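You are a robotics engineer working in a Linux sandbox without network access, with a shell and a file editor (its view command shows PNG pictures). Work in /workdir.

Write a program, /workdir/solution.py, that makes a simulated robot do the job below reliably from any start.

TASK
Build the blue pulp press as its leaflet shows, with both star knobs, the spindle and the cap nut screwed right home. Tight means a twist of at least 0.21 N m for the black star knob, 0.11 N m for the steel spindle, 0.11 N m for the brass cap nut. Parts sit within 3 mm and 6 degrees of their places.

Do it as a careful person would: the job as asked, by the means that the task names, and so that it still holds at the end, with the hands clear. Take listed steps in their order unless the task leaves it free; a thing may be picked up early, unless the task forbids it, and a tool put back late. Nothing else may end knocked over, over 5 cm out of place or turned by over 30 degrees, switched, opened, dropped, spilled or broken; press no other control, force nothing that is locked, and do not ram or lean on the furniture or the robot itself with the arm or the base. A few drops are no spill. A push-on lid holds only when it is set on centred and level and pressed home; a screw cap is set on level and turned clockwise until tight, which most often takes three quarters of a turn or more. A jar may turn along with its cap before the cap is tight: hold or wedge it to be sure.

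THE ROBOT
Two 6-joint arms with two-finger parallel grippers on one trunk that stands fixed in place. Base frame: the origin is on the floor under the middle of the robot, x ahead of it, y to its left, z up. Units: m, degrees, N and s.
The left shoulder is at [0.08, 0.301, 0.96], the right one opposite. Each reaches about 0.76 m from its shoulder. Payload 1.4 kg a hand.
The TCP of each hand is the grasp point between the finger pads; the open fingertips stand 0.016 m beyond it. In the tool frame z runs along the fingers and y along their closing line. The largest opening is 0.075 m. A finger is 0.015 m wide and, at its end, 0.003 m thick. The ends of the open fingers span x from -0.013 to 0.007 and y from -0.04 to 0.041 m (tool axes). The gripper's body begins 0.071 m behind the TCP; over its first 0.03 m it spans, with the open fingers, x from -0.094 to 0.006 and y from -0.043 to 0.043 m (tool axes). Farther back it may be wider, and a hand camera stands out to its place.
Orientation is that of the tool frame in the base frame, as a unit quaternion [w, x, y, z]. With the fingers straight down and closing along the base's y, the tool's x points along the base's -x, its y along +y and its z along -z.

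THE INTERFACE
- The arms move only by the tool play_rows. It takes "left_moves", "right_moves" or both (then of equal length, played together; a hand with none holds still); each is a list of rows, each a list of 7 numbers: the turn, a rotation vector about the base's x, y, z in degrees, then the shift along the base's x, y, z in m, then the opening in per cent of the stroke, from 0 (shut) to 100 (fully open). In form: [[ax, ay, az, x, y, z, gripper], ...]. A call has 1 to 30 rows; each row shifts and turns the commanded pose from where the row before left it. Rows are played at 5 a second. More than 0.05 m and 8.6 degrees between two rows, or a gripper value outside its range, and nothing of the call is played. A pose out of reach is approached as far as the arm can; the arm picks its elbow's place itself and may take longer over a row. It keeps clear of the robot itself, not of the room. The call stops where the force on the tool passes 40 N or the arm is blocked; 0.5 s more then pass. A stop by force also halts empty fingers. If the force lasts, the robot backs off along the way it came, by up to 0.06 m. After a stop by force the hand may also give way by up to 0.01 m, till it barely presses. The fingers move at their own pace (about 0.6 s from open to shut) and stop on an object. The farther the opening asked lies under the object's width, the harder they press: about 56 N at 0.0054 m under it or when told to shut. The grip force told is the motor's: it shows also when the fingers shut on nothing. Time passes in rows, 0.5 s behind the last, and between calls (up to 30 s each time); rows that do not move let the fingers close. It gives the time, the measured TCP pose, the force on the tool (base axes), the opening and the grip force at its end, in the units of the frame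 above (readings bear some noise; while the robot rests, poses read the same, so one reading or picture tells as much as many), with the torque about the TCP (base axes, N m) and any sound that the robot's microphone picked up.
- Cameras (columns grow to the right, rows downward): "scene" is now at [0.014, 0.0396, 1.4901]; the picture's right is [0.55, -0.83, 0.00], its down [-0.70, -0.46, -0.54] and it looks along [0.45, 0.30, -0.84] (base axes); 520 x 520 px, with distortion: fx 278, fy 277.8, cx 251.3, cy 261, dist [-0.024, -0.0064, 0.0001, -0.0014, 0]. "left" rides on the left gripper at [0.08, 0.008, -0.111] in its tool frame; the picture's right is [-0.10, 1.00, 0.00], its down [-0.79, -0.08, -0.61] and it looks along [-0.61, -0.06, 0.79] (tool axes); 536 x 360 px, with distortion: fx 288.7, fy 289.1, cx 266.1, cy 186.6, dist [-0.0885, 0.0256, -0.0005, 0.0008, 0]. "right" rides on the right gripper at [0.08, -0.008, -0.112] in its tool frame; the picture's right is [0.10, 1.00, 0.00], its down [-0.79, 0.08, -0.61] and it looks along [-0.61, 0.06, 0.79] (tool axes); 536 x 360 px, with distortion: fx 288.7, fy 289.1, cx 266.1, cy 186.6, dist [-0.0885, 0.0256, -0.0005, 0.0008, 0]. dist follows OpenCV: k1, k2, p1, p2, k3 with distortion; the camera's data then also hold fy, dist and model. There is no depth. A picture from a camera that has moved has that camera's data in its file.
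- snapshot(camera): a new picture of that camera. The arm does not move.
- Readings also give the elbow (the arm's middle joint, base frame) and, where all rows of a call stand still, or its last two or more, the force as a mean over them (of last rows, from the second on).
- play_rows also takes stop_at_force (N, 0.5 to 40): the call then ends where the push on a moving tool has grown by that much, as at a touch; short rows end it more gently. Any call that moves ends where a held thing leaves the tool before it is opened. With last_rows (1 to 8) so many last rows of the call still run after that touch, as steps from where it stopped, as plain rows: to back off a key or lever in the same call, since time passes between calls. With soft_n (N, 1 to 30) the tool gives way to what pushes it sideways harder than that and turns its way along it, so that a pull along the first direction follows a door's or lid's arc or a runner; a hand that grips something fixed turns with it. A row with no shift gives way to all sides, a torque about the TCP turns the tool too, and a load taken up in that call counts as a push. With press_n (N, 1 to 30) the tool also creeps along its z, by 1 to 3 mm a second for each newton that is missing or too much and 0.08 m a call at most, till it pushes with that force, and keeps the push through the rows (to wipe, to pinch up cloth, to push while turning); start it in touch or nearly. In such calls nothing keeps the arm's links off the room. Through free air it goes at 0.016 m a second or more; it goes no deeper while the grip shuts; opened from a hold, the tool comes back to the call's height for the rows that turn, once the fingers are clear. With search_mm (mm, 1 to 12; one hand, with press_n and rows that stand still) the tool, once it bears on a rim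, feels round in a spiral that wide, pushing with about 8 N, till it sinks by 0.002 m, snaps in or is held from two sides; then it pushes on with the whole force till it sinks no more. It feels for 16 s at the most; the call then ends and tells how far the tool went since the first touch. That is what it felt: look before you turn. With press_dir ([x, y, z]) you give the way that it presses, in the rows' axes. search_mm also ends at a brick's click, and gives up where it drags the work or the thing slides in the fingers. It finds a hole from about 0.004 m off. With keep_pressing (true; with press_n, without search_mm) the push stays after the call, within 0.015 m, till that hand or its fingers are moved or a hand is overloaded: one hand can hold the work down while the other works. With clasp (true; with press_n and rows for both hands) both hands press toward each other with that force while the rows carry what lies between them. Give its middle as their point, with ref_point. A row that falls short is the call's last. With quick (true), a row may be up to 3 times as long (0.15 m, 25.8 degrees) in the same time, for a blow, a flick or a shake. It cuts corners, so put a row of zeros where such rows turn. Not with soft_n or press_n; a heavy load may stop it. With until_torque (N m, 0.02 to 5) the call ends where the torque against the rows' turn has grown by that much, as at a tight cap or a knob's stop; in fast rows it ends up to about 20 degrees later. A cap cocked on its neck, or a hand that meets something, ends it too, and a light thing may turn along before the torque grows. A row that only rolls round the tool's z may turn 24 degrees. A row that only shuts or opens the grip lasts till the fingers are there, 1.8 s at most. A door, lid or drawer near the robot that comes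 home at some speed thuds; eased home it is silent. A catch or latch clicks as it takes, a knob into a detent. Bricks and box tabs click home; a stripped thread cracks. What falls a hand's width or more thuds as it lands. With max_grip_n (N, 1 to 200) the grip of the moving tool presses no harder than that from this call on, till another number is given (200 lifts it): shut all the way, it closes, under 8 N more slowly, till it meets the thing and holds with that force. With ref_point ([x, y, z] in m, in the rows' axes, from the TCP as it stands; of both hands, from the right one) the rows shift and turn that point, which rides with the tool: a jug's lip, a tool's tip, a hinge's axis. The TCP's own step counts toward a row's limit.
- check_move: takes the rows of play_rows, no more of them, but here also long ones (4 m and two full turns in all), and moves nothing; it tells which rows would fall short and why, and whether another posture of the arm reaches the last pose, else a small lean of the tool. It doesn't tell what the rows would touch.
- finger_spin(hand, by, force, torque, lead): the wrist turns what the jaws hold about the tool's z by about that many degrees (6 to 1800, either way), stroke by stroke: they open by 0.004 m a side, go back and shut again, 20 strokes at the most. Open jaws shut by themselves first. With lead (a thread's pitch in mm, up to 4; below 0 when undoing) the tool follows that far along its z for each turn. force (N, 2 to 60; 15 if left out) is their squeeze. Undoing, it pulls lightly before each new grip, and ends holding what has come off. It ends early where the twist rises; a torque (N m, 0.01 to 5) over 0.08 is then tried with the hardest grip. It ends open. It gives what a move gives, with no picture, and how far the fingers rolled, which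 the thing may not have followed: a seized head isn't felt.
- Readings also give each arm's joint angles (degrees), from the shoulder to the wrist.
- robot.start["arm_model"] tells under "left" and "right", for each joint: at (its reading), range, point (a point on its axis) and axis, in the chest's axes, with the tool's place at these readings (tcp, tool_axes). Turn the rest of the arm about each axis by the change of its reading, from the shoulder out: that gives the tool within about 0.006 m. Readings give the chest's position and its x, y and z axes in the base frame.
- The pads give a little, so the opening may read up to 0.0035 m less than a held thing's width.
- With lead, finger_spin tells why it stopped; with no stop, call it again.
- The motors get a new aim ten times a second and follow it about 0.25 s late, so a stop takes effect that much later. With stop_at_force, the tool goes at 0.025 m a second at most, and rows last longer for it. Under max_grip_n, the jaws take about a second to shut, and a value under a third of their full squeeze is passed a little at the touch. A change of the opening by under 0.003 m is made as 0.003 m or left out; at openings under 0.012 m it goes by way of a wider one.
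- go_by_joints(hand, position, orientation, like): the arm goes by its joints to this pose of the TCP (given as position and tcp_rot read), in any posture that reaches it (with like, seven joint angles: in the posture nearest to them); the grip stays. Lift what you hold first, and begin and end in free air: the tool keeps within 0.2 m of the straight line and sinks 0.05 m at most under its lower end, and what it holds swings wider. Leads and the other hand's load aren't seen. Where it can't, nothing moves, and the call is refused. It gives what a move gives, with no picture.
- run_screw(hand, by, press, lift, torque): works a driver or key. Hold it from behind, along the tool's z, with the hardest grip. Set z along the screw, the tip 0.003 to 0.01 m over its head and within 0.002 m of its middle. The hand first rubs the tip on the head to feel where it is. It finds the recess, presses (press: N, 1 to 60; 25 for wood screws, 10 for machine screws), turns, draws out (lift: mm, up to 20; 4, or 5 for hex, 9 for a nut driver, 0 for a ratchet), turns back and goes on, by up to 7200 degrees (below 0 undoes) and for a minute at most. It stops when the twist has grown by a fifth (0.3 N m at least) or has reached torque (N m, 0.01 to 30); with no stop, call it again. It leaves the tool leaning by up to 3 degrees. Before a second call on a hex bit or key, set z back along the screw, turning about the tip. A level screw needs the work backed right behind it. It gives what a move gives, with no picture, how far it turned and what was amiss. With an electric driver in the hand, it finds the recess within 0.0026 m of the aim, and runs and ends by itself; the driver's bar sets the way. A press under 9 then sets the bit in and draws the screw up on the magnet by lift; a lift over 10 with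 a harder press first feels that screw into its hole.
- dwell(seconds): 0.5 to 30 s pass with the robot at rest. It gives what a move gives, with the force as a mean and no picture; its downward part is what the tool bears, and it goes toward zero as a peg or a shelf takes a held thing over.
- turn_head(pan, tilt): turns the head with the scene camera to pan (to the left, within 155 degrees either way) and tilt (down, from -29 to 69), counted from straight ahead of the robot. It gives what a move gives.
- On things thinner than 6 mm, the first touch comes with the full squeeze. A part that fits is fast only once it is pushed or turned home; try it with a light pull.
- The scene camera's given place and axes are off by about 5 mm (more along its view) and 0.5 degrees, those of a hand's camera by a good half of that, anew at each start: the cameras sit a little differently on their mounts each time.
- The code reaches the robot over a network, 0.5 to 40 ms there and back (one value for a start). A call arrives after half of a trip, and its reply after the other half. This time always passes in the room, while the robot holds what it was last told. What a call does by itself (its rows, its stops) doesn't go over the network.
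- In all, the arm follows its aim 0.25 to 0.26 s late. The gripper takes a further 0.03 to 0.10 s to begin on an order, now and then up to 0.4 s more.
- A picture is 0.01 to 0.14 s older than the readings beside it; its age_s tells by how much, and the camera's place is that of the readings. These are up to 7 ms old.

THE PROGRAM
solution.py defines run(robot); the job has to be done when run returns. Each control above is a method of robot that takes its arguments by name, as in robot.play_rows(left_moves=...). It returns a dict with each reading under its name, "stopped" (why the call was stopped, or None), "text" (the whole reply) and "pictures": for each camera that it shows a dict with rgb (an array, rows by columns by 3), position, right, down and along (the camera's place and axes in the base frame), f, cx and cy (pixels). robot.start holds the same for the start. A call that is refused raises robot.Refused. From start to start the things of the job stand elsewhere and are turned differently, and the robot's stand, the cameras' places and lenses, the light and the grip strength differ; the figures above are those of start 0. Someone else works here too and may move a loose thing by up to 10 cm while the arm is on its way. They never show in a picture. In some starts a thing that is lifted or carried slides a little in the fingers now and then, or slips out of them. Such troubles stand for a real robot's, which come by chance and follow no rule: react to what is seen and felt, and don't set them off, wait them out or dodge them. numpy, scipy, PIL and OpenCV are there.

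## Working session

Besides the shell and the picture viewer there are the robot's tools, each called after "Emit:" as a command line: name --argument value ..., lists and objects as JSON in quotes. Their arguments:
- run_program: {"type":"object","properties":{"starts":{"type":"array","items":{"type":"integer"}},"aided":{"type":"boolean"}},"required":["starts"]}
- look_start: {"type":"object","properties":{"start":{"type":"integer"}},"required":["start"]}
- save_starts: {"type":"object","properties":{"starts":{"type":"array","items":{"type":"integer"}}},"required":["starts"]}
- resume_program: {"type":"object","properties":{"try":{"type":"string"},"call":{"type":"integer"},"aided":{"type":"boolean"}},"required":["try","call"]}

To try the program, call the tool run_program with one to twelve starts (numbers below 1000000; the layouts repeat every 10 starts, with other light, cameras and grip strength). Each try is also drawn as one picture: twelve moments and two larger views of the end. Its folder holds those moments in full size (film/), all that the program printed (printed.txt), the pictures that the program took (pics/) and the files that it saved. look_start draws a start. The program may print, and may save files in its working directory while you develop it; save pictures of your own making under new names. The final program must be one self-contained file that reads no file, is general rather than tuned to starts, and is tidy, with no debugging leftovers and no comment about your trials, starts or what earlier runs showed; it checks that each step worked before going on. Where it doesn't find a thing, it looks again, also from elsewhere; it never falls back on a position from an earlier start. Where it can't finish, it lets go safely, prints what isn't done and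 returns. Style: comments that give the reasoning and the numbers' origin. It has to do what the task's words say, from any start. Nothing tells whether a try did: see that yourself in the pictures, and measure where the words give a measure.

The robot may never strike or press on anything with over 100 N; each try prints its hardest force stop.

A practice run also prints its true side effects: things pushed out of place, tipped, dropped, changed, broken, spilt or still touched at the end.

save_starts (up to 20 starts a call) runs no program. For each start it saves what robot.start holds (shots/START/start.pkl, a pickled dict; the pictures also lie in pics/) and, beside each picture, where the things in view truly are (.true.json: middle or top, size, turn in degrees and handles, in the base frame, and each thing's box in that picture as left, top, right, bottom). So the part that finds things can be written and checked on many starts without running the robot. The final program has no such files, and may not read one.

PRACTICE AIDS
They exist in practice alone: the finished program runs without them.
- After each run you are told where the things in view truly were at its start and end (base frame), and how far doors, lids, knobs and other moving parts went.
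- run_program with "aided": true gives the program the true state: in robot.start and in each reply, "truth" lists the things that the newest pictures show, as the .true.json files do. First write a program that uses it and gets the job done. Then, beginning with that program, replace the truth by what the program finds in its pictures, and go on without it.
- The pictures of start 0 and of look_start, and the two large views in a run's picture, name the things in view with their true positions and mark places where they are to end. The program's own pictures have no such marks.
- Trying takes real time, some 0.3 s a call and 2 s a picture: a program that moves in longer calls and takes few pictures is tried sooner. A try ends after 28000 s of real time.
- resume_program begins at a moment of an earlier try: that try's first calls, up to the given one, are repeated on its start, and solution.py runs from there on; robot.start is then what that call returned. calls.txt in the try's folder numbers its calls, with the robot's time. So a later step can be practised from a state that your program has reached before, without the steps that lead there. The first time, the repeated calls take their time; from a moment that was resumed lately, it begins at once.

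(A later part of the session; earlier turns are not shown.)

```bash
cd /workdir && sed -n 19,112p runs/026_start80/dev.txt | cut -c1-210
```

```text
[72] plan cup 0.90 0 -25 60.00 292.50 True
[77] eye #2 0.84 1.00
[79] eye #3 0.78 1.00
   trim [[0.2,0.2,0.3]] rot [-0.5 -0.  -0.1]
   trim [[0.3,-0.3,-2.2 0.7,0.6,-1.2]] rot [ 0.3  0.1 -0.2]
[84] grip [-0.3 -0.1  0.2 -0.7 -0.4  1.5] 0.0452
[86] hold #4 0.78 0.75 0.68 [ 0.   0.8  0.   0.6  0.3 -0.1] inhand [-1.1  0.3  8.9] -24.10
[91] hold #5 0.89 0.86 0.77 [ 0.   4.2  0.   2.9  0.1 -0.4] inhand [0.2 0.4 7.9] -20.00
[97] sight #6 0.85 0.82 inhand [0.2 0.4 7.8] -20.00
   trim [[-1.7,0.8,0.1 -1.1,0.5,0.2 -0.9,0.4,0.0 -0.9,0.4,0.1]] rot [ 0.3  1.1 -2.1]
[104] sight #7 0.80 0.79 inhand [0.7 0.4 7.3] -19.10
[104] miss [-0.7  1.  -2.1  1.7 -0.2 -0.3]
   trim [[1.7,-0.2,-0.3 1.4,0.0,-0.1 0.1,0.4,-0.1]] rot [-1.2 -0.1  1.1]
[109] sight #8 0.80 0.77 inhand [0.7 0.4 7.3] -19.10
[109] miss [-1.1 -0.2  1.1 -0.3  0.5 -0.6]
[110] depth 0.0017 [ -0.7  -2.1 128.8  -0.2  -1.6  -3.6]
[111] depth 0.0026 [ -1.3  -0.7 127.7  -2.5  -2.   -2.7]
   trim [[-1.7,0.1,-0.4 -1.1,-0.1,-0.4 0.3,0.6,0.9]] rot [ 0.   0.4 -1.1]
[118] sight #9 0.74 0.75 inhand [0.4 0.3 5.8] -19.60
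[118] miss [ 1.5 -0.3 -1.   1.6  1.9 -0.9]
   trim [[1.6,1.9,-0.9 1.2,2.0,-0.7 0.7,0.4,-0.5]] rot [ 1.1 -1.2  1.6]
[123] sight #10 0.80 0.75 inhand [0.5 0.3 5.6] -19.80
[123] miss [ 0.6 -1.1  1.5 -0.3  0.3 -0.9]
[124] depth 0.0007 [  1.2  -0.3 129.2  -0.7  -0.8  -4.6]
[126] hold #11 0.79 0.76 0.67 [-0.  -0.1 -0.  -0.2 -0.1 -0.9] inhand [0.4 0.2 4.7] -19.90
   trim [[-0.9,1.8,-1.5 -1.2,1.8,-1.9 -0.8,1.6,-1.6 0.2,-0.5,-0.7]] rot [ 0.5 -0.6  0.4]
[132] sight #12 0.49 0.75 inhand [0.3 0.2 4.7] -20.00
[132] miss [ 1.  -1.   0.3  2.7  2.3 -1.2]
   trim [[2.7,2.3,-1.2 2.9,1.1,-1.0 0.3,-1.2,-2.0 0.8,-1.3,-1.9 0.5,-1.2,-1.9 -0.1,-0.7,-2.0]] rot [ 0.7 -1.4  1.6]
[140] sight #13 0.50 0.75 inhand [0.1 0.2 4.9] -19.90
[140] miss [ 0.4 -1.4  1.5  0.  -0.3 -1.9]
[141] depth 0.0005 [  2.1  -0.9 129.2  -0.1  -2.9  -4.8]
[146] sight #14 0.53 0.73 inhand [-0.7  0.1  4.9] -21.10
   trim [[-1.3,1.5,-1.2 -1.0,1.3,-1.0 -0.8,0.9,-1.0]] rot [ 0.2  0.5 -0.8]
[152] sight #15 0.50 0.76 inhand [0.  0.2 4.1] -20.20
[152] miss [-1.1  1.1 -0.9  0.3  2.2 -1.3]
   trim [[0.3,2.2,-1.3 -0.2,0.7,-1.5]] rot [-1.2  1.  -0.7]
[156] sight #16 0.50 0.77 inhand [-0.1  0.2  4.2] -20.50
[156] miss [-1.   0.8 -0.8  0.2  0.6 -1.4]
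[157] depth 0.0014 [ -1.   -1.6 126.9   2.7  -1.   -3.9]
[158] depth 0.0018 [ -0.8  -1.4 127.8   0.6  -1.5  -3.5]
[160] hold #17 0.79 0.77 0.68 [ 0.   0.1  0.  -0.3 -0.  -1.1] inhand [-0.4  0.2  3. ] -20.40
   trim [[-2.7,-1.9,-2.8 -0.9,-2.2,-0.2 -0.3,-0.8,-0.1]] rot [-1.2  0.6 -0.7]
[165] sight #18 0.48 0.76 inhand [-0.4  0.2  3.1] -20.40
[165] miss [-0.7  0.2 -0.5 -0.4 -0.7 -0.7]
[166] depth 0.0001 [ -0.8  -1.5 127.2   1.3  -0.9  -5.2]
   trim [[-2.2,0.4,-1.6 -1.9,1.5,-1.5 -0.1,0.9,0.2 -0.1,0.9,0.1 -0.1,0.9,0.1 0.1,0.9,0.1]] rot [-1.2  0.6 -2.1]
[175] sight #19 0.46 0.77 inhand [-0.4  0.2  3.1] -20.60
[175] miss [-0.4  0.4 -2.   0.6  1.1  0.9]
[176] depth 0.0012 [ -1.   -0.9 125.7   2.6  -1.3  -4.1]
[177] depth 0.0029 [ -0.6  -1.4 127.4   2.4  -4.   -2.4]
[179] hold #20 0.78 0.74 0.65 [-0.  -1.6 -0.  -0.5  0.1 -2.6] inhand [-0.3  0.3  0.8] -22.10
   trim [[0.2,-0.0,0.3]] rot [ 0.  -0.  -0.1]
[183] sight #21 0.48 0.75 inhand [-0.5  0.3  0.7] -23.40
[183] miss [ 0.8 -0.6 -0.1  0.8  0.6 -0.2]
[184] depth 0.0009 [  0.9  -0.7 127.6   0.   -1.3  -4.4]
   trim [[-0.6,3.0,-2.0 -0.4,1.2,-1.8 -0.3,1.1,-1.8 0.1,0.5,-1.3]] rot [-0.2 -0.4 -0.6]
[191] sight #22 0.51 0.71 inhand [-1.1  0.2  0.1] -25.00
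[191] miss [ 0.9 -1.  -0.8  0.2  2.1 -1.8]
   trim [[0.2,2.1,-1.8 0.5,1.7,-1.7 0.6,1.2,-1.7 0.9,0.9,-1.6 1.2,0.8,-1.7 2.9,-0.9,-0.6 2.4,-0.6,-0.8 2.2,-0.6,-1.2 2.5,-0.4,-1.1 1.9,-0.4,-1.6 2.1,-0.3,-1.8 1.7,0.0,-2.3 1.7,0.0,-2.1]] rot [ 1.2 -2.2 -1.8]
[206] sight #23 0.64 0.69 inhand [-1.3  0.2  0.1] -27.00
[206] miss [ 2.9 -2.7 -1.6  0.  -1.  -2. ]
   trim [[0.0,-1.0,-2.0 0.1,-0.7,-1.9 0.5,-0.5,-1.7 0.1,-0.1,-2.0 0.7,-0.2,-1.7 0.3,-0.0,-1.9 0.1,0.0,-1.9 0.6,-0.0,-1.7 0.3,0.1,-1.7 0.2,0.1,-1.8 0.2,0.1,-1.8 0.2,0.1,-1.8 -0.2,0.2,-2.1]] rot [ 2.9 -3.1 -1.1]
[221] sight #24 0.75 0.71 inhand [-1.3  0.2  0. ] -27.10
[221] miss [ 3.1 -3.2 -0.8  0.3 -1.4 -2.1]
[222] depth 0.0010 [  5.2   0.3 126.8   0.5  -7.8  -4.3]
[224] hold #25 0.73 0.69 0.54 [ 0.  -0.3  0.  -0.3  0.1 -1. ] inhand [-1.5  0.3 -0.9] -27.50
   trim [[-0.5,-0.3,0.6]] rot [ 0.  -0.1 -0.2]
[228] sight #26 0.77 0.72 inhand [-1.   0.3 -1.2] -26.20
[228] miss [-1.4  0.4 -0.3 -1.1 -1.1  0.8]
[229] depth 0.0007 [ -1.5  -2.  127.4  -0.4   1.2  -4.6]
[230] mishap the cup won't go in
[237] hold #27 0.78 0.75 0.66 [ 0.  -0.2  0.  -0.3  0.  -0. ] inhand [-1.1  0.3 -1.2] -26.40
[237] staging -1 0.49 0.92
[237] plan cup 0.75 0 -25 60.00 240.00 False
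   trim [[-0.8,0.4,-0.5]] rot [0.1 0.  0. ]
[245] plan cup 0.94 0 30 97.50 90.00 True
[249] eye #28 0.84 1.00
[251] eye #29 0.80 1.00
   trim [[-1.5,-1.5,-2.0]] rot [-0.1  0.3  0. ]
   trim [[-1.9,-0.6,-2.7 -1.7,-0.5,-2.0 -0.2,0.3,-1.2 0.0,0.2,-0.2]] rot [ 0.1 -0.2 -0.6]
[258] grip [-0.1  0.2  0.5  0.4 -0.3  1.3] 0.0448
[260] hold #30 0.83 0.80 0.71 [-0.2  0.2  0.1 -0.1  0.4 -1.2] inhand [0.8 0.3 7.8] 30.30
[265] hold #31 0.93 0.90 0.81 [-0.1 -0.1  0.1 -0.1  0.1  0. ] inhand [0.8 0.3 7.8] 30.20
[270] sight #32 0.83 0.90 inhand [0.7 0.3 7.9] 30.20
   trim [[0.6,0.7,-0.3]] rot [0.4 0.1 0. ]
[274] sight #33 0.82 0.88 inhand [0.7 0.3 7.9] 30.30
[274] miss [ 0.5  0.   0.2 -0.5  1.8 -1.1]
   trim [[-0.5,1.8,-1.1 0.1,-0.7,-1.1]] rot [ 0.2 -0.1  0.3]
[278] sight #34 0.85 0.87 inhand [0.7 0.3 7.9] 30.30
[278] miss [ 0.2 -0.2  0.3  0.  -1.1 -1.2]
[279] depth 0.0054 [ 0.4 -0.8  8.4  2.  -1.   0.1]
   trim [[2.0,-1.0,0.0 1.1,-0.5,-0.3 0.4,-0.0,-0.4]] rot [ 0.9 -0.4 -1. ]
[283] seat [ 0.9 -0.3  7.1  1.   0.  -0.1]
```

```bash
cd /workdir && sed -n 145,185p runs/026_start81/dev.txt | cut -c1-230; sed -n 218,262p runs/026_start81/dev.txt | cut -c1-260
```

```text
   truth [([0.51, -0.045, 0.842], 20.0, 0), ([0.669, -0.431, 0.78], -2.0, 0)]
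== checkpoint pillar 380 t 621.6 wall 1042 cpu 120 MB 449
[380] plan pillar 0.92 1 50 75.00 75.00 True
[386] eye #48 0.82 0.55
[388] eye #49 0.66 0.82
   trim [[-0.3,0.5,-0.9]] rot [-0.2  0.2  0.1]
   trim [[0.5,0.9,0.6]] rot [ 0.1 -0.2 -0. ]
[392] grip [-0.1  0.2  0.   0.2 -1.1  1.1] 0.0189
[394] hold #50 0.88 0.89 0.81 [-0.1  1.4  0.1  0.3  0.2 -1.3] inhand [0.5 0.  8.2] 51.30
[397] hold #51 0.75 0.71 0.62 [-0.1 -0.1  0.1  0.2 -0.  -0.2] inhand [ 0.8 -0.1  7.9] 51.20
[401] sight #52 0.63 0.78 inhand [ 1.6 -0.2  6.6] 49.50
   trim [[-1.4,-0.5,-0.2 -1.0,-0.3,-0.1 -0.9,-0.3,-0.1 0.3,0.2,1.3]] rot [ 0.  -0.1 -0.1]
[408] sight #53 0.67 0.81 inhand [ 1.5 -0.3  6.8] 49.50
[408] miss [-0.1 -0.  -0.1 -0.4  0.6  0.4]
[409] depth 0.0080 [   0.2   -1.    -0.     0.1    0.7 -106. ]
   trim [[-0.2,-0.2,0.0]] rot [ 0.2 -0.1  0.4]
[412] seat [ 0.3 -0.5  0.4  0.4  0.4  0.2]
[417] sight #54 0.65 0.77
[417] set pillar [-2.06 -1.12  0.49] 0.81 -0.44 0.77
   truth [([0.51, -0.045, 0.842], 20.0, 0), ([0.509, -0.195, 0.842], -1.0, 0)]
[417] mishap the pillar sits askew
[419] plan pillar 0.95 1 25 105.00 97.50 True
[424] eye #55 0.74 0.88
   true [([0.51, -0.045, 0.842], 20.0, 0), ([0.509, -0.195, 0.842], -1.0, 0)]
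[426] eye #56 0.79 0.88
   true [([0.51, -0.045, 0.842], 20.0, 0), ([0.509, -0.195, 0.842], -1.0, 0)]
   trim [[-0.8,0.3,-0.3]] rot [-0.2  0.3 -0.4]
   trim [[-1.5,-0.6,0.0 -1.8,-0.6,-0.3 -1.5,-0.6,-0.4 1.3,0.2,2.4 -3.1,-0.8,-1.7 -2.8,-0.7,-1.3 -2.6,-0.8,-1.3]] rot [ 0.2  0.3 -0.2]
[436] grip [-0.1 -0.3  6.2  2.7  0.5  1.9] 0.0189
[438] hold #57 0.87 0.87 0.77 [-0.2 -0.7  0.1 -1.3  0.2  0.7] inhand [ 2.7 -0.   9. ] 24.60
[441] hold #58 0.83 0.79 0.59 [-0.   0.3  0.  -0.  -0.2  0.4] inhand [ 2.3 -0.3  9.5] 25.00
[445] sight #59 0.69 0.87 inhand [ 2.7 -0.4  8.9] 24.60
   trim [[0.6,2.4,-0.7 -0.4,2.0,-1.0 0.3,0.9,0.1 -0.2,0.3,-0.7]] rot [-0.4 -0.3  1.5]
[452] sight #60 0.68 0.88 inhand [ 2.6 -0.4  9. ] 24.60
[452] miss [-0.4 -0.3  1.6 -0.3  1.  -0.8]
   trim [[-0.3,1.0,-0.8 -0.1,1.1,-0.3 -0.1,0.7,-0.1 -0.3,-0.2,-1.0]] rot [-0.8 -0.3  2.5]
[458] sight #61 0.69 0.83 inhand [ 2.6 -0.4  9.1] 24.70
[458] miss [-0.7 -0.4  2.6 -0.3 -0.3 -0.9]
[459] depth 0.0056 [  -0.3   -1.2   16.2    0.5   -0.1 -108.4]
   trim [[0.9,-0.5,0.0 0.5,-0.6,-0.5]] rot [-0.2 -0.2 -0. ]
[463] seat [ 0.  -0.3 13.7  0.7 -0.  -0.6]
[537] hold #73 0.75 0.73 0.64 [ 1.8  1.4  2.  -0.  -0.3 -0.7] inhand [-0.2 -0.3  8.7] 41.30
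FORCED DROP knob 94.63039165273301 [ 0.38 -0.24  0.8 ]
[544] mishap forced drop
[556] spot knob 0 0.33 0 0.0908 0 0.20 0 0.0817 90 0.17 90 0.0875 90 0.15 90 0.12 180 0.36 180 0.0983 180 0.11 180 0.0390 43 0.20 43 0.0942 43 0.26 43 0.0362
[556] again #74 False
[556] spot knob 0 0.33 0 0.0908 0 0.20 0 0.0817 90 0.17 90 0.0875 90 0.15 90 0.12 180 0.36 180 0.0983 180 0.11 180 0.0390 43 0.20 43 0.0942 43 0.26 43 0.0362
[556] again #75 False
[559] spot knob 0 0.38 0 0.12 0 0.13 0 0.0817 90 0.14 90 0.0815 90 0.0709 90 0.0848 180 0.30 180 0.14 180 0.11 180 0.12 43 0.24 43 0.0942 43 0.26 43 0.0230
[559] again #76 False
[559] spot knob 0 0.38 0 0.12 0 0.13 0 0.0817 90 0.14 90 0.0815 90 0.0709 90 0.0848 180 0.30 180 0.14 180 0.11 180 0.12 43 0.24 43 0.0942 43 0.26 43 0.0230
[559] again #77 False
[584] spot knob 0 0.19 0 0.13 0 0.16 0 0.17 90 0.17 90 0.0984 90 0.0953 90 0.13 180 0.24 180 0.0993 180 0.14 180 0.10 43 0.16 43 0.0657 43 0.0379 43 0.10
[584] again #78 False
[584] spot knob 0 0.19 0 0.13 0 0.16 0 0.17 90 0.17 90 0.0984 90 0.0953 90 0.13 180 0.24 180 0.0993 180 0.14 180 0.10 43 0.16 43 0.0657 43 0.0379 43 0.10
[584] again #79 False
[607] spot knob 0 0.14 0 0.13 0 0.14 0 0.17 90 0.17 90 0.11 90 0.0933 90 0.11 180 0.26 180 0.0993 180 0.0809 180 0.10 43 0.19 43 0.0657 43 0.10 43 0.0950
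[607] again #80 False
[607] spot knob 0 0.14 0 0.13 0 0.14 0 0.17 90 0.17 90 0.11 90 0.0933 90 0.11 180 0.26 180 0.0993 180 0.0809 180 0.10 43 0.19 43 0.0657 43 0.10 43 0.0950
[607] again #81 False
   truth [([0.401, -0.292, 0.75], -108.0, 180), ([0.617, -0.459, 0.75], -128.0, 0)] believed [0.375, -0.227, 0.845]
[607] mishap the knob is nowhere to be seen
[613] spot knob 0 0.38 0 0.22 0 0.22 0 0.20 90 0.17 90 0.17 90 0.13 90 0.0945 180 0.34 180 0.16 180 0.0842 180 0.0928 43 0.13 43 0.12 43 0.14 43 0.17
[613] again #82 False
[613] spot knob 0 0.38 0 0.22 0 0.22 0 0.20 90 0.17 90 0.17 90 0.13 90 0.0945 180 0.34 180 0.16 180 0.0842 180 0.0928 43 0.13 43 0.12 43 0.14 43 0.17
[613] again #83 False
[616] spot knob 0 0.33 0 0.15 0 0.22 0 0.18 90 0.11 90 0.15 90 0.14 90 0.14 180 0.36 180 0.14 180 0.0824 180 0.0928 43 0.20 43 0.12 43 0.14 43 0.14
[616] again #84 False
[616] spot knob 0 0.33 0 0.15 0 0.22 0 0.18 90 0.11 90 0.15 90 0.14 90 0.14 180 0.36 180 0.14 180 0.0824 180 0.0928 43 0.20 43 0.12 43 0.14 43 0.14
[616] again #85 False
[638] spot knob 0 0.14 0 0.16 0 0.15 0 0.0399 90 0.17 90 0.13 90 0.0211 90 0.0906 180 0.24 180 0.16 180 0.0571 180 0.0891 43 0.15 43 0.0398 43 0.13 43 0.0727
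[638] again #86 False
[638] spot knob 0 0.14 0 0.16 0 0.15 0 0.0399 90 0.17 90 0.13 90 0.0211 90 0.0906 180 0.24 180 0.16 180 0.0571 180 0.0891 43 0.15 43 0.0673 43 0.0398 43 0.13
[638] again #87 False
[664] spot knob 0 0.14 0 0.15 0 0.0819 0 0.0782 90 0.14 90 0.0679 90 0.0490 90 0.0607 180 0.38 180 0.0833 180 0.0377 180 0.18 43 0.12 43 0.0314 43 0.0683 43 0.0607
[664] again #88 False
[664] spot knob 0 0.14 0 0.15 0 0.0819 0 0.0782 90 0.14 90 0.0679 90 0.0490 90 0.0607 180 0.38 180 0.0833 180 0.0377 180 0.18 43 0.12 43 0.0314 43 0.0683 43 0.0607
[664] again #89 False
   truth [([0.401, -0.292, 0.75], -108.0, 180), ([0.617, -0.459, 0.75], -128.0, 0)] believed [0.375, -0.227, 0.845]
[664] mishap the knob is nowhere to be seen
[671] spot knob 0 0.44 0 0.19 0 0.0822 0 0.34 90 0.12 90 0.22 90 0.18 90 0.13 180 0.49 180 0.16 180 0.19 180 0.18 43 0.20 43 0.18 43 0.20 43 0.13
[671] again #90 True
   truth [([0.401, -0.292, 0.75], -108.0, 180), ([0.617, -0.459, 0.75], -128.0, 0)] believed [0.404, -0.29, 0.746]
[671] staging 0.0000 0.22 0.80
[671] plan knob 0.26 1 230 240.00 277.50 False
[674] eye #91 0.59 1.00
```

```bash
cd /workdir && ls && wc -l src/*.py && cat src/60_room.py
```

```text
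F.pkl
G.pkl
a1.py
a2.py
a3.py
a4.py
a5.py
a6.py
a7.py
a8.py
a9.py
b1.py
b2.py
b3.py
b4.py
b5.py
build.py
c1.py
c2.py
c3.py
c4.py
c5.py
c6.py
cams.pkl
cams2.pkl
cl.py
d1.py
d2.py
d3.py
d4.py
d5.py
d6.py
d7.py
d8.py
d9.py
dev
ds
dsu.py
e.py
e1.py
e2.py
e3.py
e4.py
e5.py
e6.py
e7.py
e8.py
e9.py
ed.py
exp
fs1.py
h1.py
kin.py
lay.py
lay2.py
lay3.py
lays.pkl
lint.py
m1.py
m2.py
m3.py
m4.py
m5.py
m6.py
m7.py
m8.py
m9.py
mk_lay.py
mock.py
off.py
old
p1.py
p2.py
p3.py
pics
plot.py
q1.py
q2.py
q3.py
q4.py
q5.py
q6.py
q7.py
q8.py
q9.py
r1.py
resume.txt
rk.py
rk10.py
rk2.py
rk3.py
rk4.py
rk5.py
rk6.py
rk7.py
rk8.py
rk9.py
runs
s1.py
s2.py
s3.py
s4.py
s5.py
s6.py
s7.py
s8.py
sh.py
sh2.py
sheet.py
shots
sl.py
solution.py
sp.pkl
sp2.pkl
spd.py
src
start0
tb1.py
tb2.py
tb3.py
tb4.py
util.py
v.py
v2.py
v3.py
v4.py
v5.py
   344 src/10_shapes.py
    88 src/20_parts.py
   149 src/30_kinematics.py
   175 src/40_vision.py
   226 src/45_search.py
   238 src/50_arm.py
   173 src/60_room.py
   394 src/70_survey.py
   261 src/75_planning.py
   373 src/80_handling.py
    81 src/85_screwing.py
   181 src/90_run.py
  2683 total


# ------------------------------------------------------------ finding a way through the room

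ROOMY = 0.025       # clearance on the way: at speed the hand strays by a good centimetre
PARKED = np.array([0, -35, 100, 80, 90, 0.0])   # folded over the shoulder, out of all views


class Room:
    """What stands where, and how the arms get about between it."""

    def __init__(self, robot):
        self.robot = robot
        self.arms = [Arm(robot, name) for name in SIDES]
        self.head = Frame(camera_pose(robot.start["pictures"]["scene"]))
        self.things, self.clutter, self.fences = [], None, []
        self.table = 0.74           # a usual table; the first pictures measure it
        self.floor = ROD_TOP * MM   # till it is surveyed, things this high may stand anywhere
        self.dice = np.random.default_rng(0)

    def note(self, *what):
        pass

    def other(self, arm):
        return self.arms[arm is self.arms[0]]

    def look(self, arm=None):
        """A picture from an arm's hand, or else from the head."""
        name = arm.name if arm else "scene"
        picture = self.robot.snapshot(camera=name)["pictures"][name]
        return View(picture, Frame(arm.mount, arm.hand) if arm else self.head,
                    *self.in_the_way(arm))

    def in_the_way(self, looking):
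        hands, balls = [TRUNK], [np.zeros((0, 4))]
        for arm in self.arms:
            hands.append(Thing("hand", hand_shape(arm.opening), np.eye(4), arm.hand))
            if arm is not looking:
                centres, radii = arm.balls(arm.q)
                balls.append(np.c_[centres, radii + 3 * MM])
        return hands, np.concatenate(balls)

    def clearance(self, arm, Q, riders, ignore=(), alone=False):
        """The room round the arm at each of the joint angles Q, up to ROOMY."""
        centres, radii = arm.balls(Q, riders)
        P, r = centres.reshape(-1, 3), np.tile(radii, len(Q))
        room = np.minimum(P[:, 2] - self.table - self.floor - r, ROOMY)
        for thing in self.things + [TRUNK]:
            if thing is not arm.held and thing not in ignore:
                T, shape = thing.T, thing.shape
                near = norm(P - carried(T, shape.centre)) < shape.radius + r + room
                if near.any():
                    room[near] = np.minimum(
                        room[near], shape.distance(carried(inverse(T), P[near])) - r[near])
        for outward, bottles, wall in self.fences:
            out = P @ outward + r
            over = P[:, 2] - r - self.table - 0.1
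            room = np.minimum(room, np.minimum(wall - out, np.maximum(bottles - out, over)))
        if self.clutter:
            low = P[:, 2] - r < self.clutter.maxes[2] + ROOMY
            room[low] = np.minimum(room[low], self.clutter.query(
                P[low], distance_upper_bound=0.08)[0] - r[low] - 5 * MM)
        if not alone:
            # 20 mm more for the other arm, or the robot would take avoiding action itself.
            other = self.other(arm)
            C, R = other.balls(other.q, finger_balls(other.opening)[::3])
            near = (np.abs(P - P.clip(C.min(0), C.max(0))).max(1) < r + 0.09)
            room[near] = np.minimum(room[near], (cdist(P[near], C) - R).min(1) - r[near] - 0.02)
        return room.reshape(len(Q), len(radii)).min(1)

    def route(self, arm, goal, roomy):
        """Corners of a clear path to the joint angles `goal`, or None. Detours are drawn at
        random, upwards and towards the shoulder only: no picture vouches for the far side."""
        riders, ends = arm.riders(), np.array([arm.q, goal])
        tips = arm.pose(ends)[:, :3, 3]
        tight = self.clearance(arm, ends, riders)

        def clear(Q):
            # Near an end in a tight spot, the room has only to grow with the distance.
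            away = cdist(arm.pose(Q)[:, :3, 3], tips)
            need = np.minimum((tight - 3 * MM + 12 * roomy * np.maximum(away - 0.03, 0)).min(1), roomy - MM)
            return self.clearance(arm, Q, riders) >= need

        def passable(a, b):
            n = 3 + int(np.abs(b - a) @ [0.5, 0.5, 0.4, 0.25, 0.2, 0.15] / 0.7)
            Q = np.linspace(a, b, n)
            return clear(Q[2::5]).all() and clear(Q).all()

        def shortest(Q):
            Q = np.r_[ends, Q]
            length, checked = cdist(*[Q * [1, 1, 0.8, 0.5, 0.4, 0.3]] * 2) + 3, set()
            while (before := dijkstra(length, indices=0, return_predecessors=True)[1])[1] >= 0:
                nodes = [1]
                while nodes[0] != 0:
                    nodes.insert(0, before[nodes[0]])
                for a, b in zip(nodes, nodes[1:]):
                    if (a, b) not in checked and not passable(Q[a], Q[b]):
                        length[a, b] = length[b, a] = np.inf
                        break
                    checked.add((a, b))
                else:
                    return list(Q[nodes[1:]])
            return None

        if tight[1] < -2 * MM:
            return None
        if passable(*ends):
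            return [goal]
        n = 400
        T = arm.pose(ends[0] + self.dice.uniform(-0.6, 1.6, (n, 1)).clip(0, 1) * (ends[1] - ends[0]))
        swing = turn("z", bearing(T[:, :3, 3] - shoulder(arm.side)))[:, :3, :3]
        step = self.dice.uniform([-1, -0.4, -0.1], [0.1, 0.4, 1], (n, 3))
        step *= self.dice.uniform(0.03, 0.3, (n, 1))
        T[:, :3, 3] += (swing @ step[..., None])[..., 0]
        over_ends = shift(z=np.array([0.03, 0.06, 0.1, 0.14, 0.18]))[:, None] @ arm.pose(ends)
        Q = arm.joints(np.r_[over_ends.reshape(-1, 4, 4), T])
        Q = Q[arm.leeway(Q) > 4]
        Q = Q[clear(Q)]
        folded = [PARKED + [q[0], 0, 0, 0, 0, 0] for q in ends]
        return shortest(Q[:24]) or shortest(np.r_[Q[:60], folded])

    def travel(self, arm, goal, insist=True):
        """Goes to the joint angles `goal`, the slower the less room there is. Tells whether
        there was a way."""
        arm.stand = arm.usual_stand
        arm.renew()
        corners = arm.leeway(goal) > 0 and self.route(arm, goal, ROOMY)
        if not corners and insist and self.park(self.other(arm)):
            corners = self.route(arm, goal, ROOMY)
        if not corners and (insist or goal is PARKED):
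            corners = arm.leeway(goal) > -2 and self.route(arm, goal, ROOMY / 2)
        if not corners and insist:
            raise Mishap(f"no clear way for the {arm.name} arm")
        if corners and arm.asked and not arm.held:
            arm.rebase()
        for corner in corners or ():
            Q = np.linspace(arm.q, corner, 13)[1:]
            pace = np.clip(self.clearance(arm, Q, arm.riders()) / ROOMY, 0.3, 0.7 if arm.held else 1)
            last = corner is corners[-1] and goal is not PARKED
            arm.move(Q, pace, free=last, rest=3 * last)
        return bool(corners)

    def park(self, arm):
        """Folds an arm away; tells whether it moved."""
        return np.abs(arm.q - PARKED).max() > 5 and self.travel(arm, PARKED, insist=False)

    def draw_back(self, rise=0.04):
        """Lifts any hand that is close to something."""
        for arm in self.arms:
            if self.clearance(arm, arm.q[None], arm.riders())[0] < ROOMY - MM:
                arm.rise(rise)

    def vantages(self, arm, target, near, far, n=12000):
        """Random clear joint angles from which the hand's camera faces a point, with the
        cameras' poses. The point lies above the fingertips in the picture, or between them."""
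        draw = lambda low, high: self.dice.uniform(low, high, n)
        heading = bearing(target - shoulder(arm.side)) + draw(-80, 80)
        T = (turn("z", heading) @ turn("y", -draw(-20, 65)) @ turn("x", draw(-15, 15)) @ DOWN)
        up = draw(-0.1, 0.45)
        ray = unit(np.c_[draw(-1, 1) * np.where(up > 0.25, 0.35, 0.08), -up, np.ones(n)])
        T[:, :3, 3] = target - (T @ arm.mount @ shift(*(ray.T * draw(near, far))))[:, :3, 3]
        Q = arm.joints(T)
        Q = Q[(arm.leeway(Q) > 6) & (Q[:, 1] > PARKED[1] - 10)][:1000]
        Q = Q[self.clearance(arm, Q, arm.riders()) >= ROOMY - MM][:400]
        return Q, arm.pose(Q) @ arm.mount

    def share_in_view(self, arm, cameras, P):
        """For each pose of a hand's camera, the share of the points that it would show past
        its own fingers. The picture spans 40 degrees to each side and 30 upwards."""
        C = carried(inverse(cameras), P).reshape(-1, 3)
        shown = (np.abs(C[:, :2]) < C[:, 2:] * [0.85, 0.58]).all(1)
        shown[shown] = ~hand_shape(arm.opening).hides(carried(arm.mount, C[shown]), arm.mount[:3, 3])
        return shown.reshape(len(cameras), len(P)).mean(1)
```

```bash
cd /workdir && cat src/75_planning.py
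```

```text
# -------------------------------------------------------------------- choosing the grasps
# The press stands too far off for fingers that point straight down. So the hand is tilted
# about its closing line: the pads stay upright, and a part stays as level as it was taken.

PINCH = np.array([0, 0, 8 * MM])    # where the pads hold a part, in the tool's frame
TIP = shift(z=0.016)                # the fingers' ends
SHAFT = 9.8 * MM                    # of the spindle, between its collar and its tip
SPINS = np.arange(0.0, 360, 7.5)


class Grasp(NamedTuple):
    unspun: np.ndarray      # the tool's pose in the part's frame
    width: float
    worth: float = 1        # less for those that are only a makeshift

    def tool(self, spin):
        return turn("z", spin) @ self.unspun

    def gape(self, spare):
        return min(self.width + (spare / 2 if self.width == SHAFT else spare), WIDEST)


@functools.cache
def grasps(name):
    """All ways to hold a part, and a table over them and the spins about the part's axis
    of how good they are: 0 where the hand would meet the part short of its pads."""
    part, pinch = PARTS[name], shift(*-PINCH)
    tilted = turn("y", -np.arange(-180, 180, 5)) @ DOWN
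    found = [Grasp(at(z=part.pinch) @ T @ pinch, part.width * MM) for T in tilted]
    if name in TUMBLES:
        # Once it has fallen over, the table may leave room for the very fingertips only.
        found += [Grasp(at(z=part.pinch - 5) @ T @ at(z=-12), part.width * MM, 0.4) for T in tilted]
    if name == "spindle":
        # Where it lies across the reach, the fingertips take its collar by the two faces.
        found += [Grasp(at(16, z=44) @ turn("y", -90) @ turn("z", roll) @ pinch, 15.5 * MM, 0.9)
                  for roll in (90, -90)]
        # Its shaft may be within reach where the collar is not.
        found += [Grasp(at(z=66.5) @ turn("y", -tilt) @ DOWN @ at(z=-11), SHAFT, 0.5)
                  for tilt in range(-70, -15, 5)]
    good = np.zeros((len(found), len(SPINS)))
    for row, grasp in zip(good, found):
        balls = np.r_[finger_balls(grasp.width + 4 * MM), body_balls(1)[3]]
        P = carried(grasp.tool(SPINS), balls[:, :3]).reshape(-1, 3)
        row[:] = grasp.worth * (SHAPES[name].distance(P).reshape(len(SPINS), -1) > balls[:, 3]).all(1)
    return found, good


class Carry(NamedTuple):
    """One pick and place: the spins are about the part's axis, at its start and its goal."""
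    arm: Arm
    grasp: Grasp
    spin: float
    spin_there: float
    origin: np.ndarray      # where the part is taken from
    stop: np.ndarray        # a resting place on the way, or None for the part's seat


class Planner(Survey):

    setbacks = 0        # with each one the choice gets more random, so as not to repeat it

    def ease(self, arm, tools, opening, rise, thing):
        """How comfortably an arm reaches tool poses, and those up to `rise` above them: 0 where
        it can't, and 1 with 15 degrees to each joint's limit and 8 mm round the hand. The elbow
        gets more: near full stretch it opens by a degree for each mm that the goal is off."""
        Q = arm.joints(np.array([tools, raised(tools, rise / 2), raised(tools, rise), shift(z=rise) @ tools]))
        bend = Q[..., 2] - arm.offset[2] - CROOK
        ease = np.minimum((arm.leeway(Q) - 2) / 13, (bend - 12) / 24).min(0).clip(0, 1)
        for q in Q:
            if ease.any():
                room = self.clearance(arm, q[ease > 0], finger_balls(opening), [thing], alone=True)
                ease[ease > 0] = np.minimum(ease[ease > 0], np.clip((room - MM) / (7 * MM), 0, 1))
        return ease

    def holds(self, thing, T, rise=0.05, spare=0.018):
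        """The ease of a part's grasps at the pose T: a table over arms, grasps and spins."""
        found, good = grasps(thing.name)
        tools = T @ np.array([grasp.tool(SPINS) for grasp in found])
        # A tilt of 25 degrees reaches well and leaves the camera a good view. Pads that lean
        # by over 30 degrees can't get round a lying part, but for a shaft that has room under it.
        good = good * (1 - (155 - lean(tools)) ** 2 / 8000) * (lean(tools) > 105)
        good *= np.abs(tools[..., 2, 1]) < [[0.8 * (lean(T) > 45) if g.width == SHAFT else 0.5] for g in found]
        table = np.zeros((len(self.arms),) + good.shape)
        for ease, arm in zip(table, self.arms):
            for gape in {grasp.gape(spare) for grasp in found}:
                chosen = (good > 0) & np.array([[grasp.gape(spare) == gape] for grasp in found])
                ease[chosen] = good[chosen] * self.ease(arm, tools[chosen], gape, rise, thing)
        return table * self.dice.uniform(1 - min(0.25 * self.setbacks, 0.8), 1, table.shape[:2] + (1,))

    def resting_places(self, thing):
        """Poses in which a part could be put down for a new grasp: among the places where
        the parts first lay, the free one that is handiest for each arm, and for both."""
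        P = self.bench
        room = np.min([apart(t, P + 5 * MM * UP) for t in self.things if t is not thing], 0)
        room -= thing.shape.radius
        away = np.array([norm((P - shoulder(arm.side))[:, :2]) for arm in self.arms])
        rests, places = [LYING if thing.name == "spindle" else np.eye(4)], []
        if lean(thing.T) > 30 and thing.name in TUMBLES:
            rests.append(resting(thing.name, TUMBLES[thing.name][0]))
        rests = [turn("z", yaw) @ rest for rest in rests
                 for yaw in range(0, 360, 30 if lean(rest) or PARTS[thing.name].turns else 360)]
        for distance in (*away, away.max(0)):
            merit = np.minimum(room, 0.07) - 0.5 * np.abs(distance - 0.35) - 9 * (room < 0.012)
            if merit.max() > -1:
                places += list(shift(*P[merit.argmax()]) @ rests)
        return places

    def plan(self, thing, seat, begun=None, early=False):
        """The next carry towards a part's seat, or None if no hand gets at the part. It ends
        on the table if it's too `early` for the part, or if it was `begun` and went wrong."""
        part, found = PARTS[thing.name], grasps(thing.name)[0]
        period = len(SPINS) // part.turns if part.turns else 1

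        def kept(table):
            # A part keeps its grasp through a carry, but for the spins that look alike.
            return neighbourly(table).reshape(-1, len(SPINS) // period, period)

        def link(a, b):
            return np.sqrt(a.max(1) * b.max(1))

        start = kept(self.holds(thing, thing.T, *headroom(thing, thing.parent)))
        goal, stop = kept(self.holds(thing, seat.T, *headroom(thing, True))), None
        direct = -1 if begun or early else link(start, goal).max()
        if begun:
            held = np.zeros((len(self.arms), len(found), len(SPINS)))
            held[self.arms.index(begun.arm), [g is begun.grasp for g in found], SPINS == begun.spin] = 1
            start = kept(held)
        if direct < 0.45 and start.any():
            places = self.resting_places(thing) + ([begun.origin] if begun else [])
            tables = [kept(self.holds(thing, T)) for T in places]
            onward = [link(a, goal).max() for a in tables]
            onward = [max(onward[i], *[0.6 * min(link(a, b).max(), more) for b, more in zip(tables, onward)])
                      for i, a in enumerate(tables)]
            merit = [0.6 * np.sqrt(link(start, a).max() * more) for a, more in zip(tables, onward)]
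            self.note("staging", direct, max(merit, default=0), max(onward, default=0))
            if max(merit, default=0) > direct:
                goal, stop = tables[np.argmax(merit)], places[np.argmax(merit)]
        merit = link(start, goal)
        if not merit.any() or (stop is None and direct < 0):
            return None
        row, column = np.unravel_index(merit.argmax(), merit.shape)
        spins = [SPINS[table[row, :, column].argmax() * period + column] for table in (start, goal)]
        self.note("plan", thing.name, merit.max(), row // len(found), row % len(found) * 5 - 180, *spins, stop is None)
        return Carry(self.arms[row // len(found)], found[row % len(found)], *spins,
                     begun.origin if begun else thing.T, stop)

    def plan_rake(self, thing):
        """For a part that lies too far off to be pinched: an arm, and its poses (from the
        part's origin) at the start and the end of a stroke that draws the part nearer with the
        shut fingertips. With the hand rolled on its side, its camera stays off the table."""
        centre, skin = spot_under(thing, self.table), carried(thing.T, thing.shape.skin)
        arm = min(self.arms, key=lambda a: norm(shoulder(a.side) - centre))
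        heading, options = bearing(centre - shoulder(arm.side)), []
        near = [t for t in self.things if apart(t, centre + 5 * MM * UP) < thing.shape.radius + 0.09]
        tips, shanks = np.split(finger_balls(0), [30])
        P, r = tips[:, :3], tips[:, 3]

        def stages(X, more=0):
            """Poses over the start, and at the start, middle and end. The fingers are aimed
            `up` mm over the table, which stops them if that is less than 0."""
            yaw, tilt, roll, along, across, up = X.T
            T = (shift(*centre) @ turn("z", heading + aside) @ at(along, across) @ turn("z", yaw - aside)
                 @ turn("y", -tilt) @ DOWN @ turn("z", roll) @ inverse(TIP))
            # The hand ends steeper than it began, so that the wrist stays where it is.
            twist = np.r_[-220 * np.cross(UP, pull), pull]
            T = np.array([nudged(T @ TIP, share * twist) for share in (0, 0, 0.5, 1)]) @ inverse(TIP)
            lowest = (carried(T, P)[..., 2] - r).min(-1)
            T[..., 2, 3] += self.table + np.maximum(up + more, 0) * MM - lowest
            T[0, :, 2, 3] += top(thing) - self.table + 0.012
            return T

        def merit(X):
            """The worst of a stroke's margins: 0 where it just works, and 1 with ease."""
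            T = stages(X)
            Q, B = arm.joints(T), carried(T[1], P)
            spare = np.min([apart(t, B + rise * UP) - r for t in near for rise in (5 * MM, 11 * MM)], (0, 2))
            B = carried(stages(X, 3)[1], P)     # the hand may be this much too high
            # A finger that slopes over a rim meets it later, and draws it along all the same.
            bite = np.max([r - apart(thing, B + ahead * MM * unit(pull)) for ahead in (8, 12, 16)], 0)
            touch = (B[np.arange(len(B)), bite.argmax(1)] - centre) / MM
            room = np.min([self.clearance(arm, q, shanks, [thing], True) for q in Q], 0)
            # The push goes through the part's middle, and so low that nothing topples.
            margins = np.minimum([
                (arm.leeway(Q).min(0) - 2) / 3, (room / MM - 7) / 6, (spare / MM - 1) / 2.5,
                (bite.max(1) / MM - 2) / 3, 1.5 - np.abs(np.cross(touch, unit(pull))[:, 2]) / 4,
                (15 - touch[:, 2]) / 5], 1)
            return margins.min(0) + 0.1 * margins.mean(0) - 0.1

        reach = thing.shape.radius / MM + 8
        for aside, side in itertools.product(range(-60, 61, 20), (-1, 1)):
            # The stroke is as long as it takes to make the part easy to pinch, if it gets so far.
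            pulls = -np.outer(np.arange(0.02, 0.081, 0.01), turn("z", heading + aside)[:3, 0])
            free = [all(apart(t, skin + pull).min() > 0 for t in near if t is not thing) for pull in pulls]
            pulls = pulls[np.cumprod(free) > 0][1:]
            if len(pulls) == 0:
                continue
            eased = np.minimum([self.holds(thing, shift(*0.85 * pull) @ thing.T).max() for pull in pulls], 0.3)
            pull = pulls[np.argmax(eased - 2 * norm(pulls))]
            low, high = np.array([[-50, 25, 57 * side - 58, -reach, -10, -3],
                                  [50, 80, 57 * side + 58, reach, 10, 9]])
            # Random strokes first; then the best are varied, by less and less.
            X = self.dice.uniform(low, high, (12000, 6))
            T = stages(X)[:2]
            ends = carried(T[1], TIP[:3, 3])
            X = X[(arm.leeway(arm.joints(T)).min(0) > 0) & (apart(thing, ends) > 2 * MM)
                  & (apart(thing, ends + 13 * MM * unit(pull)) < 2 * MM)][:600]
            for scatter in np.geomspace(0.07, 0.01, 12) if len(X) else ():
                best = X[np.argsort(-merit(X))[:25]]
                varied = self.dice.normal(self.dice.choice(best, 200), scatter * (high - low))
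                X = np.r_[best, varied.clip(low, high)]
            if len(X) and (worst := merit(X[:1])[0]) > 0:
                self.note("rake", aside, worst, norm(pull), eased.max())
                stroke = at(z=2 * min(X[0, 5], 0)) @ stages(X[:1])[1::2, 0]
                options.append((min(worst, 0.6) + 2 * eased.max() - abs(aside) / 150, stroke))
        if options:
            return arm, *(shift(*-thing.T[:3, 3]) @ max(options, key=lambda option: option[0])[1])
        return None

    def plan_strokes(self, thing, seat):
        """The arm, the grasp and the run of spins that turn a part best. A long stroke saves
        regrips, but its ends must not be awkward."""
        table = self.holds(thing, seat.T, PARTS[thing.name].thread * MM + 0.03, 0.012)
        worst, best = table, (0,)
        for n in range(1, 19):
            worst = np.minimum(worst, np.roll(table, n, -1))
            merit = np.minimum(worst, 0.7) * n / (n + 4) + 0.05 * worst
            if merit.max() > best[0]:
                best = (merit.max(), n, *np.unravel_index(merit.argmax(), merit.shape))
        if not best[0]:
            raise Mishap(f"no hand can turn the {thing.name}")
        _, n, side, row, first = best
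        self.note("strokes", thing.name, best[0], side, row * 5 - 180, SPINS[first], n * 7.5)
        return self.arms[side], grasps(thing.name)[0][row], SPINS[first] - SPINS[:n + 1]


def headroom(thing, guided):
    """How far a part must be lifted to come free, and how much wider than it the fingers open."""
    return (PARTS[thing.name].entry * MM + 0.03, 0.008) if guided else (0.05, 0.018)


def raised(tool, rise):
    """A tool pose moved up along the plane of its pads."""
    up = UP - tool[..., 2:3, 1] * tool[..., :3, 1]
    return pose(tool[..., :3, :3], tool[..., :3, 3] + rise * up / up[..., 2:])


def apart(thing, P):
    """The distances of points from a thing."""
    return thing.shape.distance(carried(inverse(thing.T), P.reshape(-1, 3))).reshape(P.shape[:-1])


def top(thing):
    return carried(thing.T, thing.shape.skin)[:, 2].max()


def neighbourly(ease):
    """Prefers the middle of a range of good spins."""
    return np.where(ease > 0, 0.6 * ease + 0.4 * np.mean(
        [np.roll(ease, k, -1) for k in range(-4, 5)], 0), 0)
```

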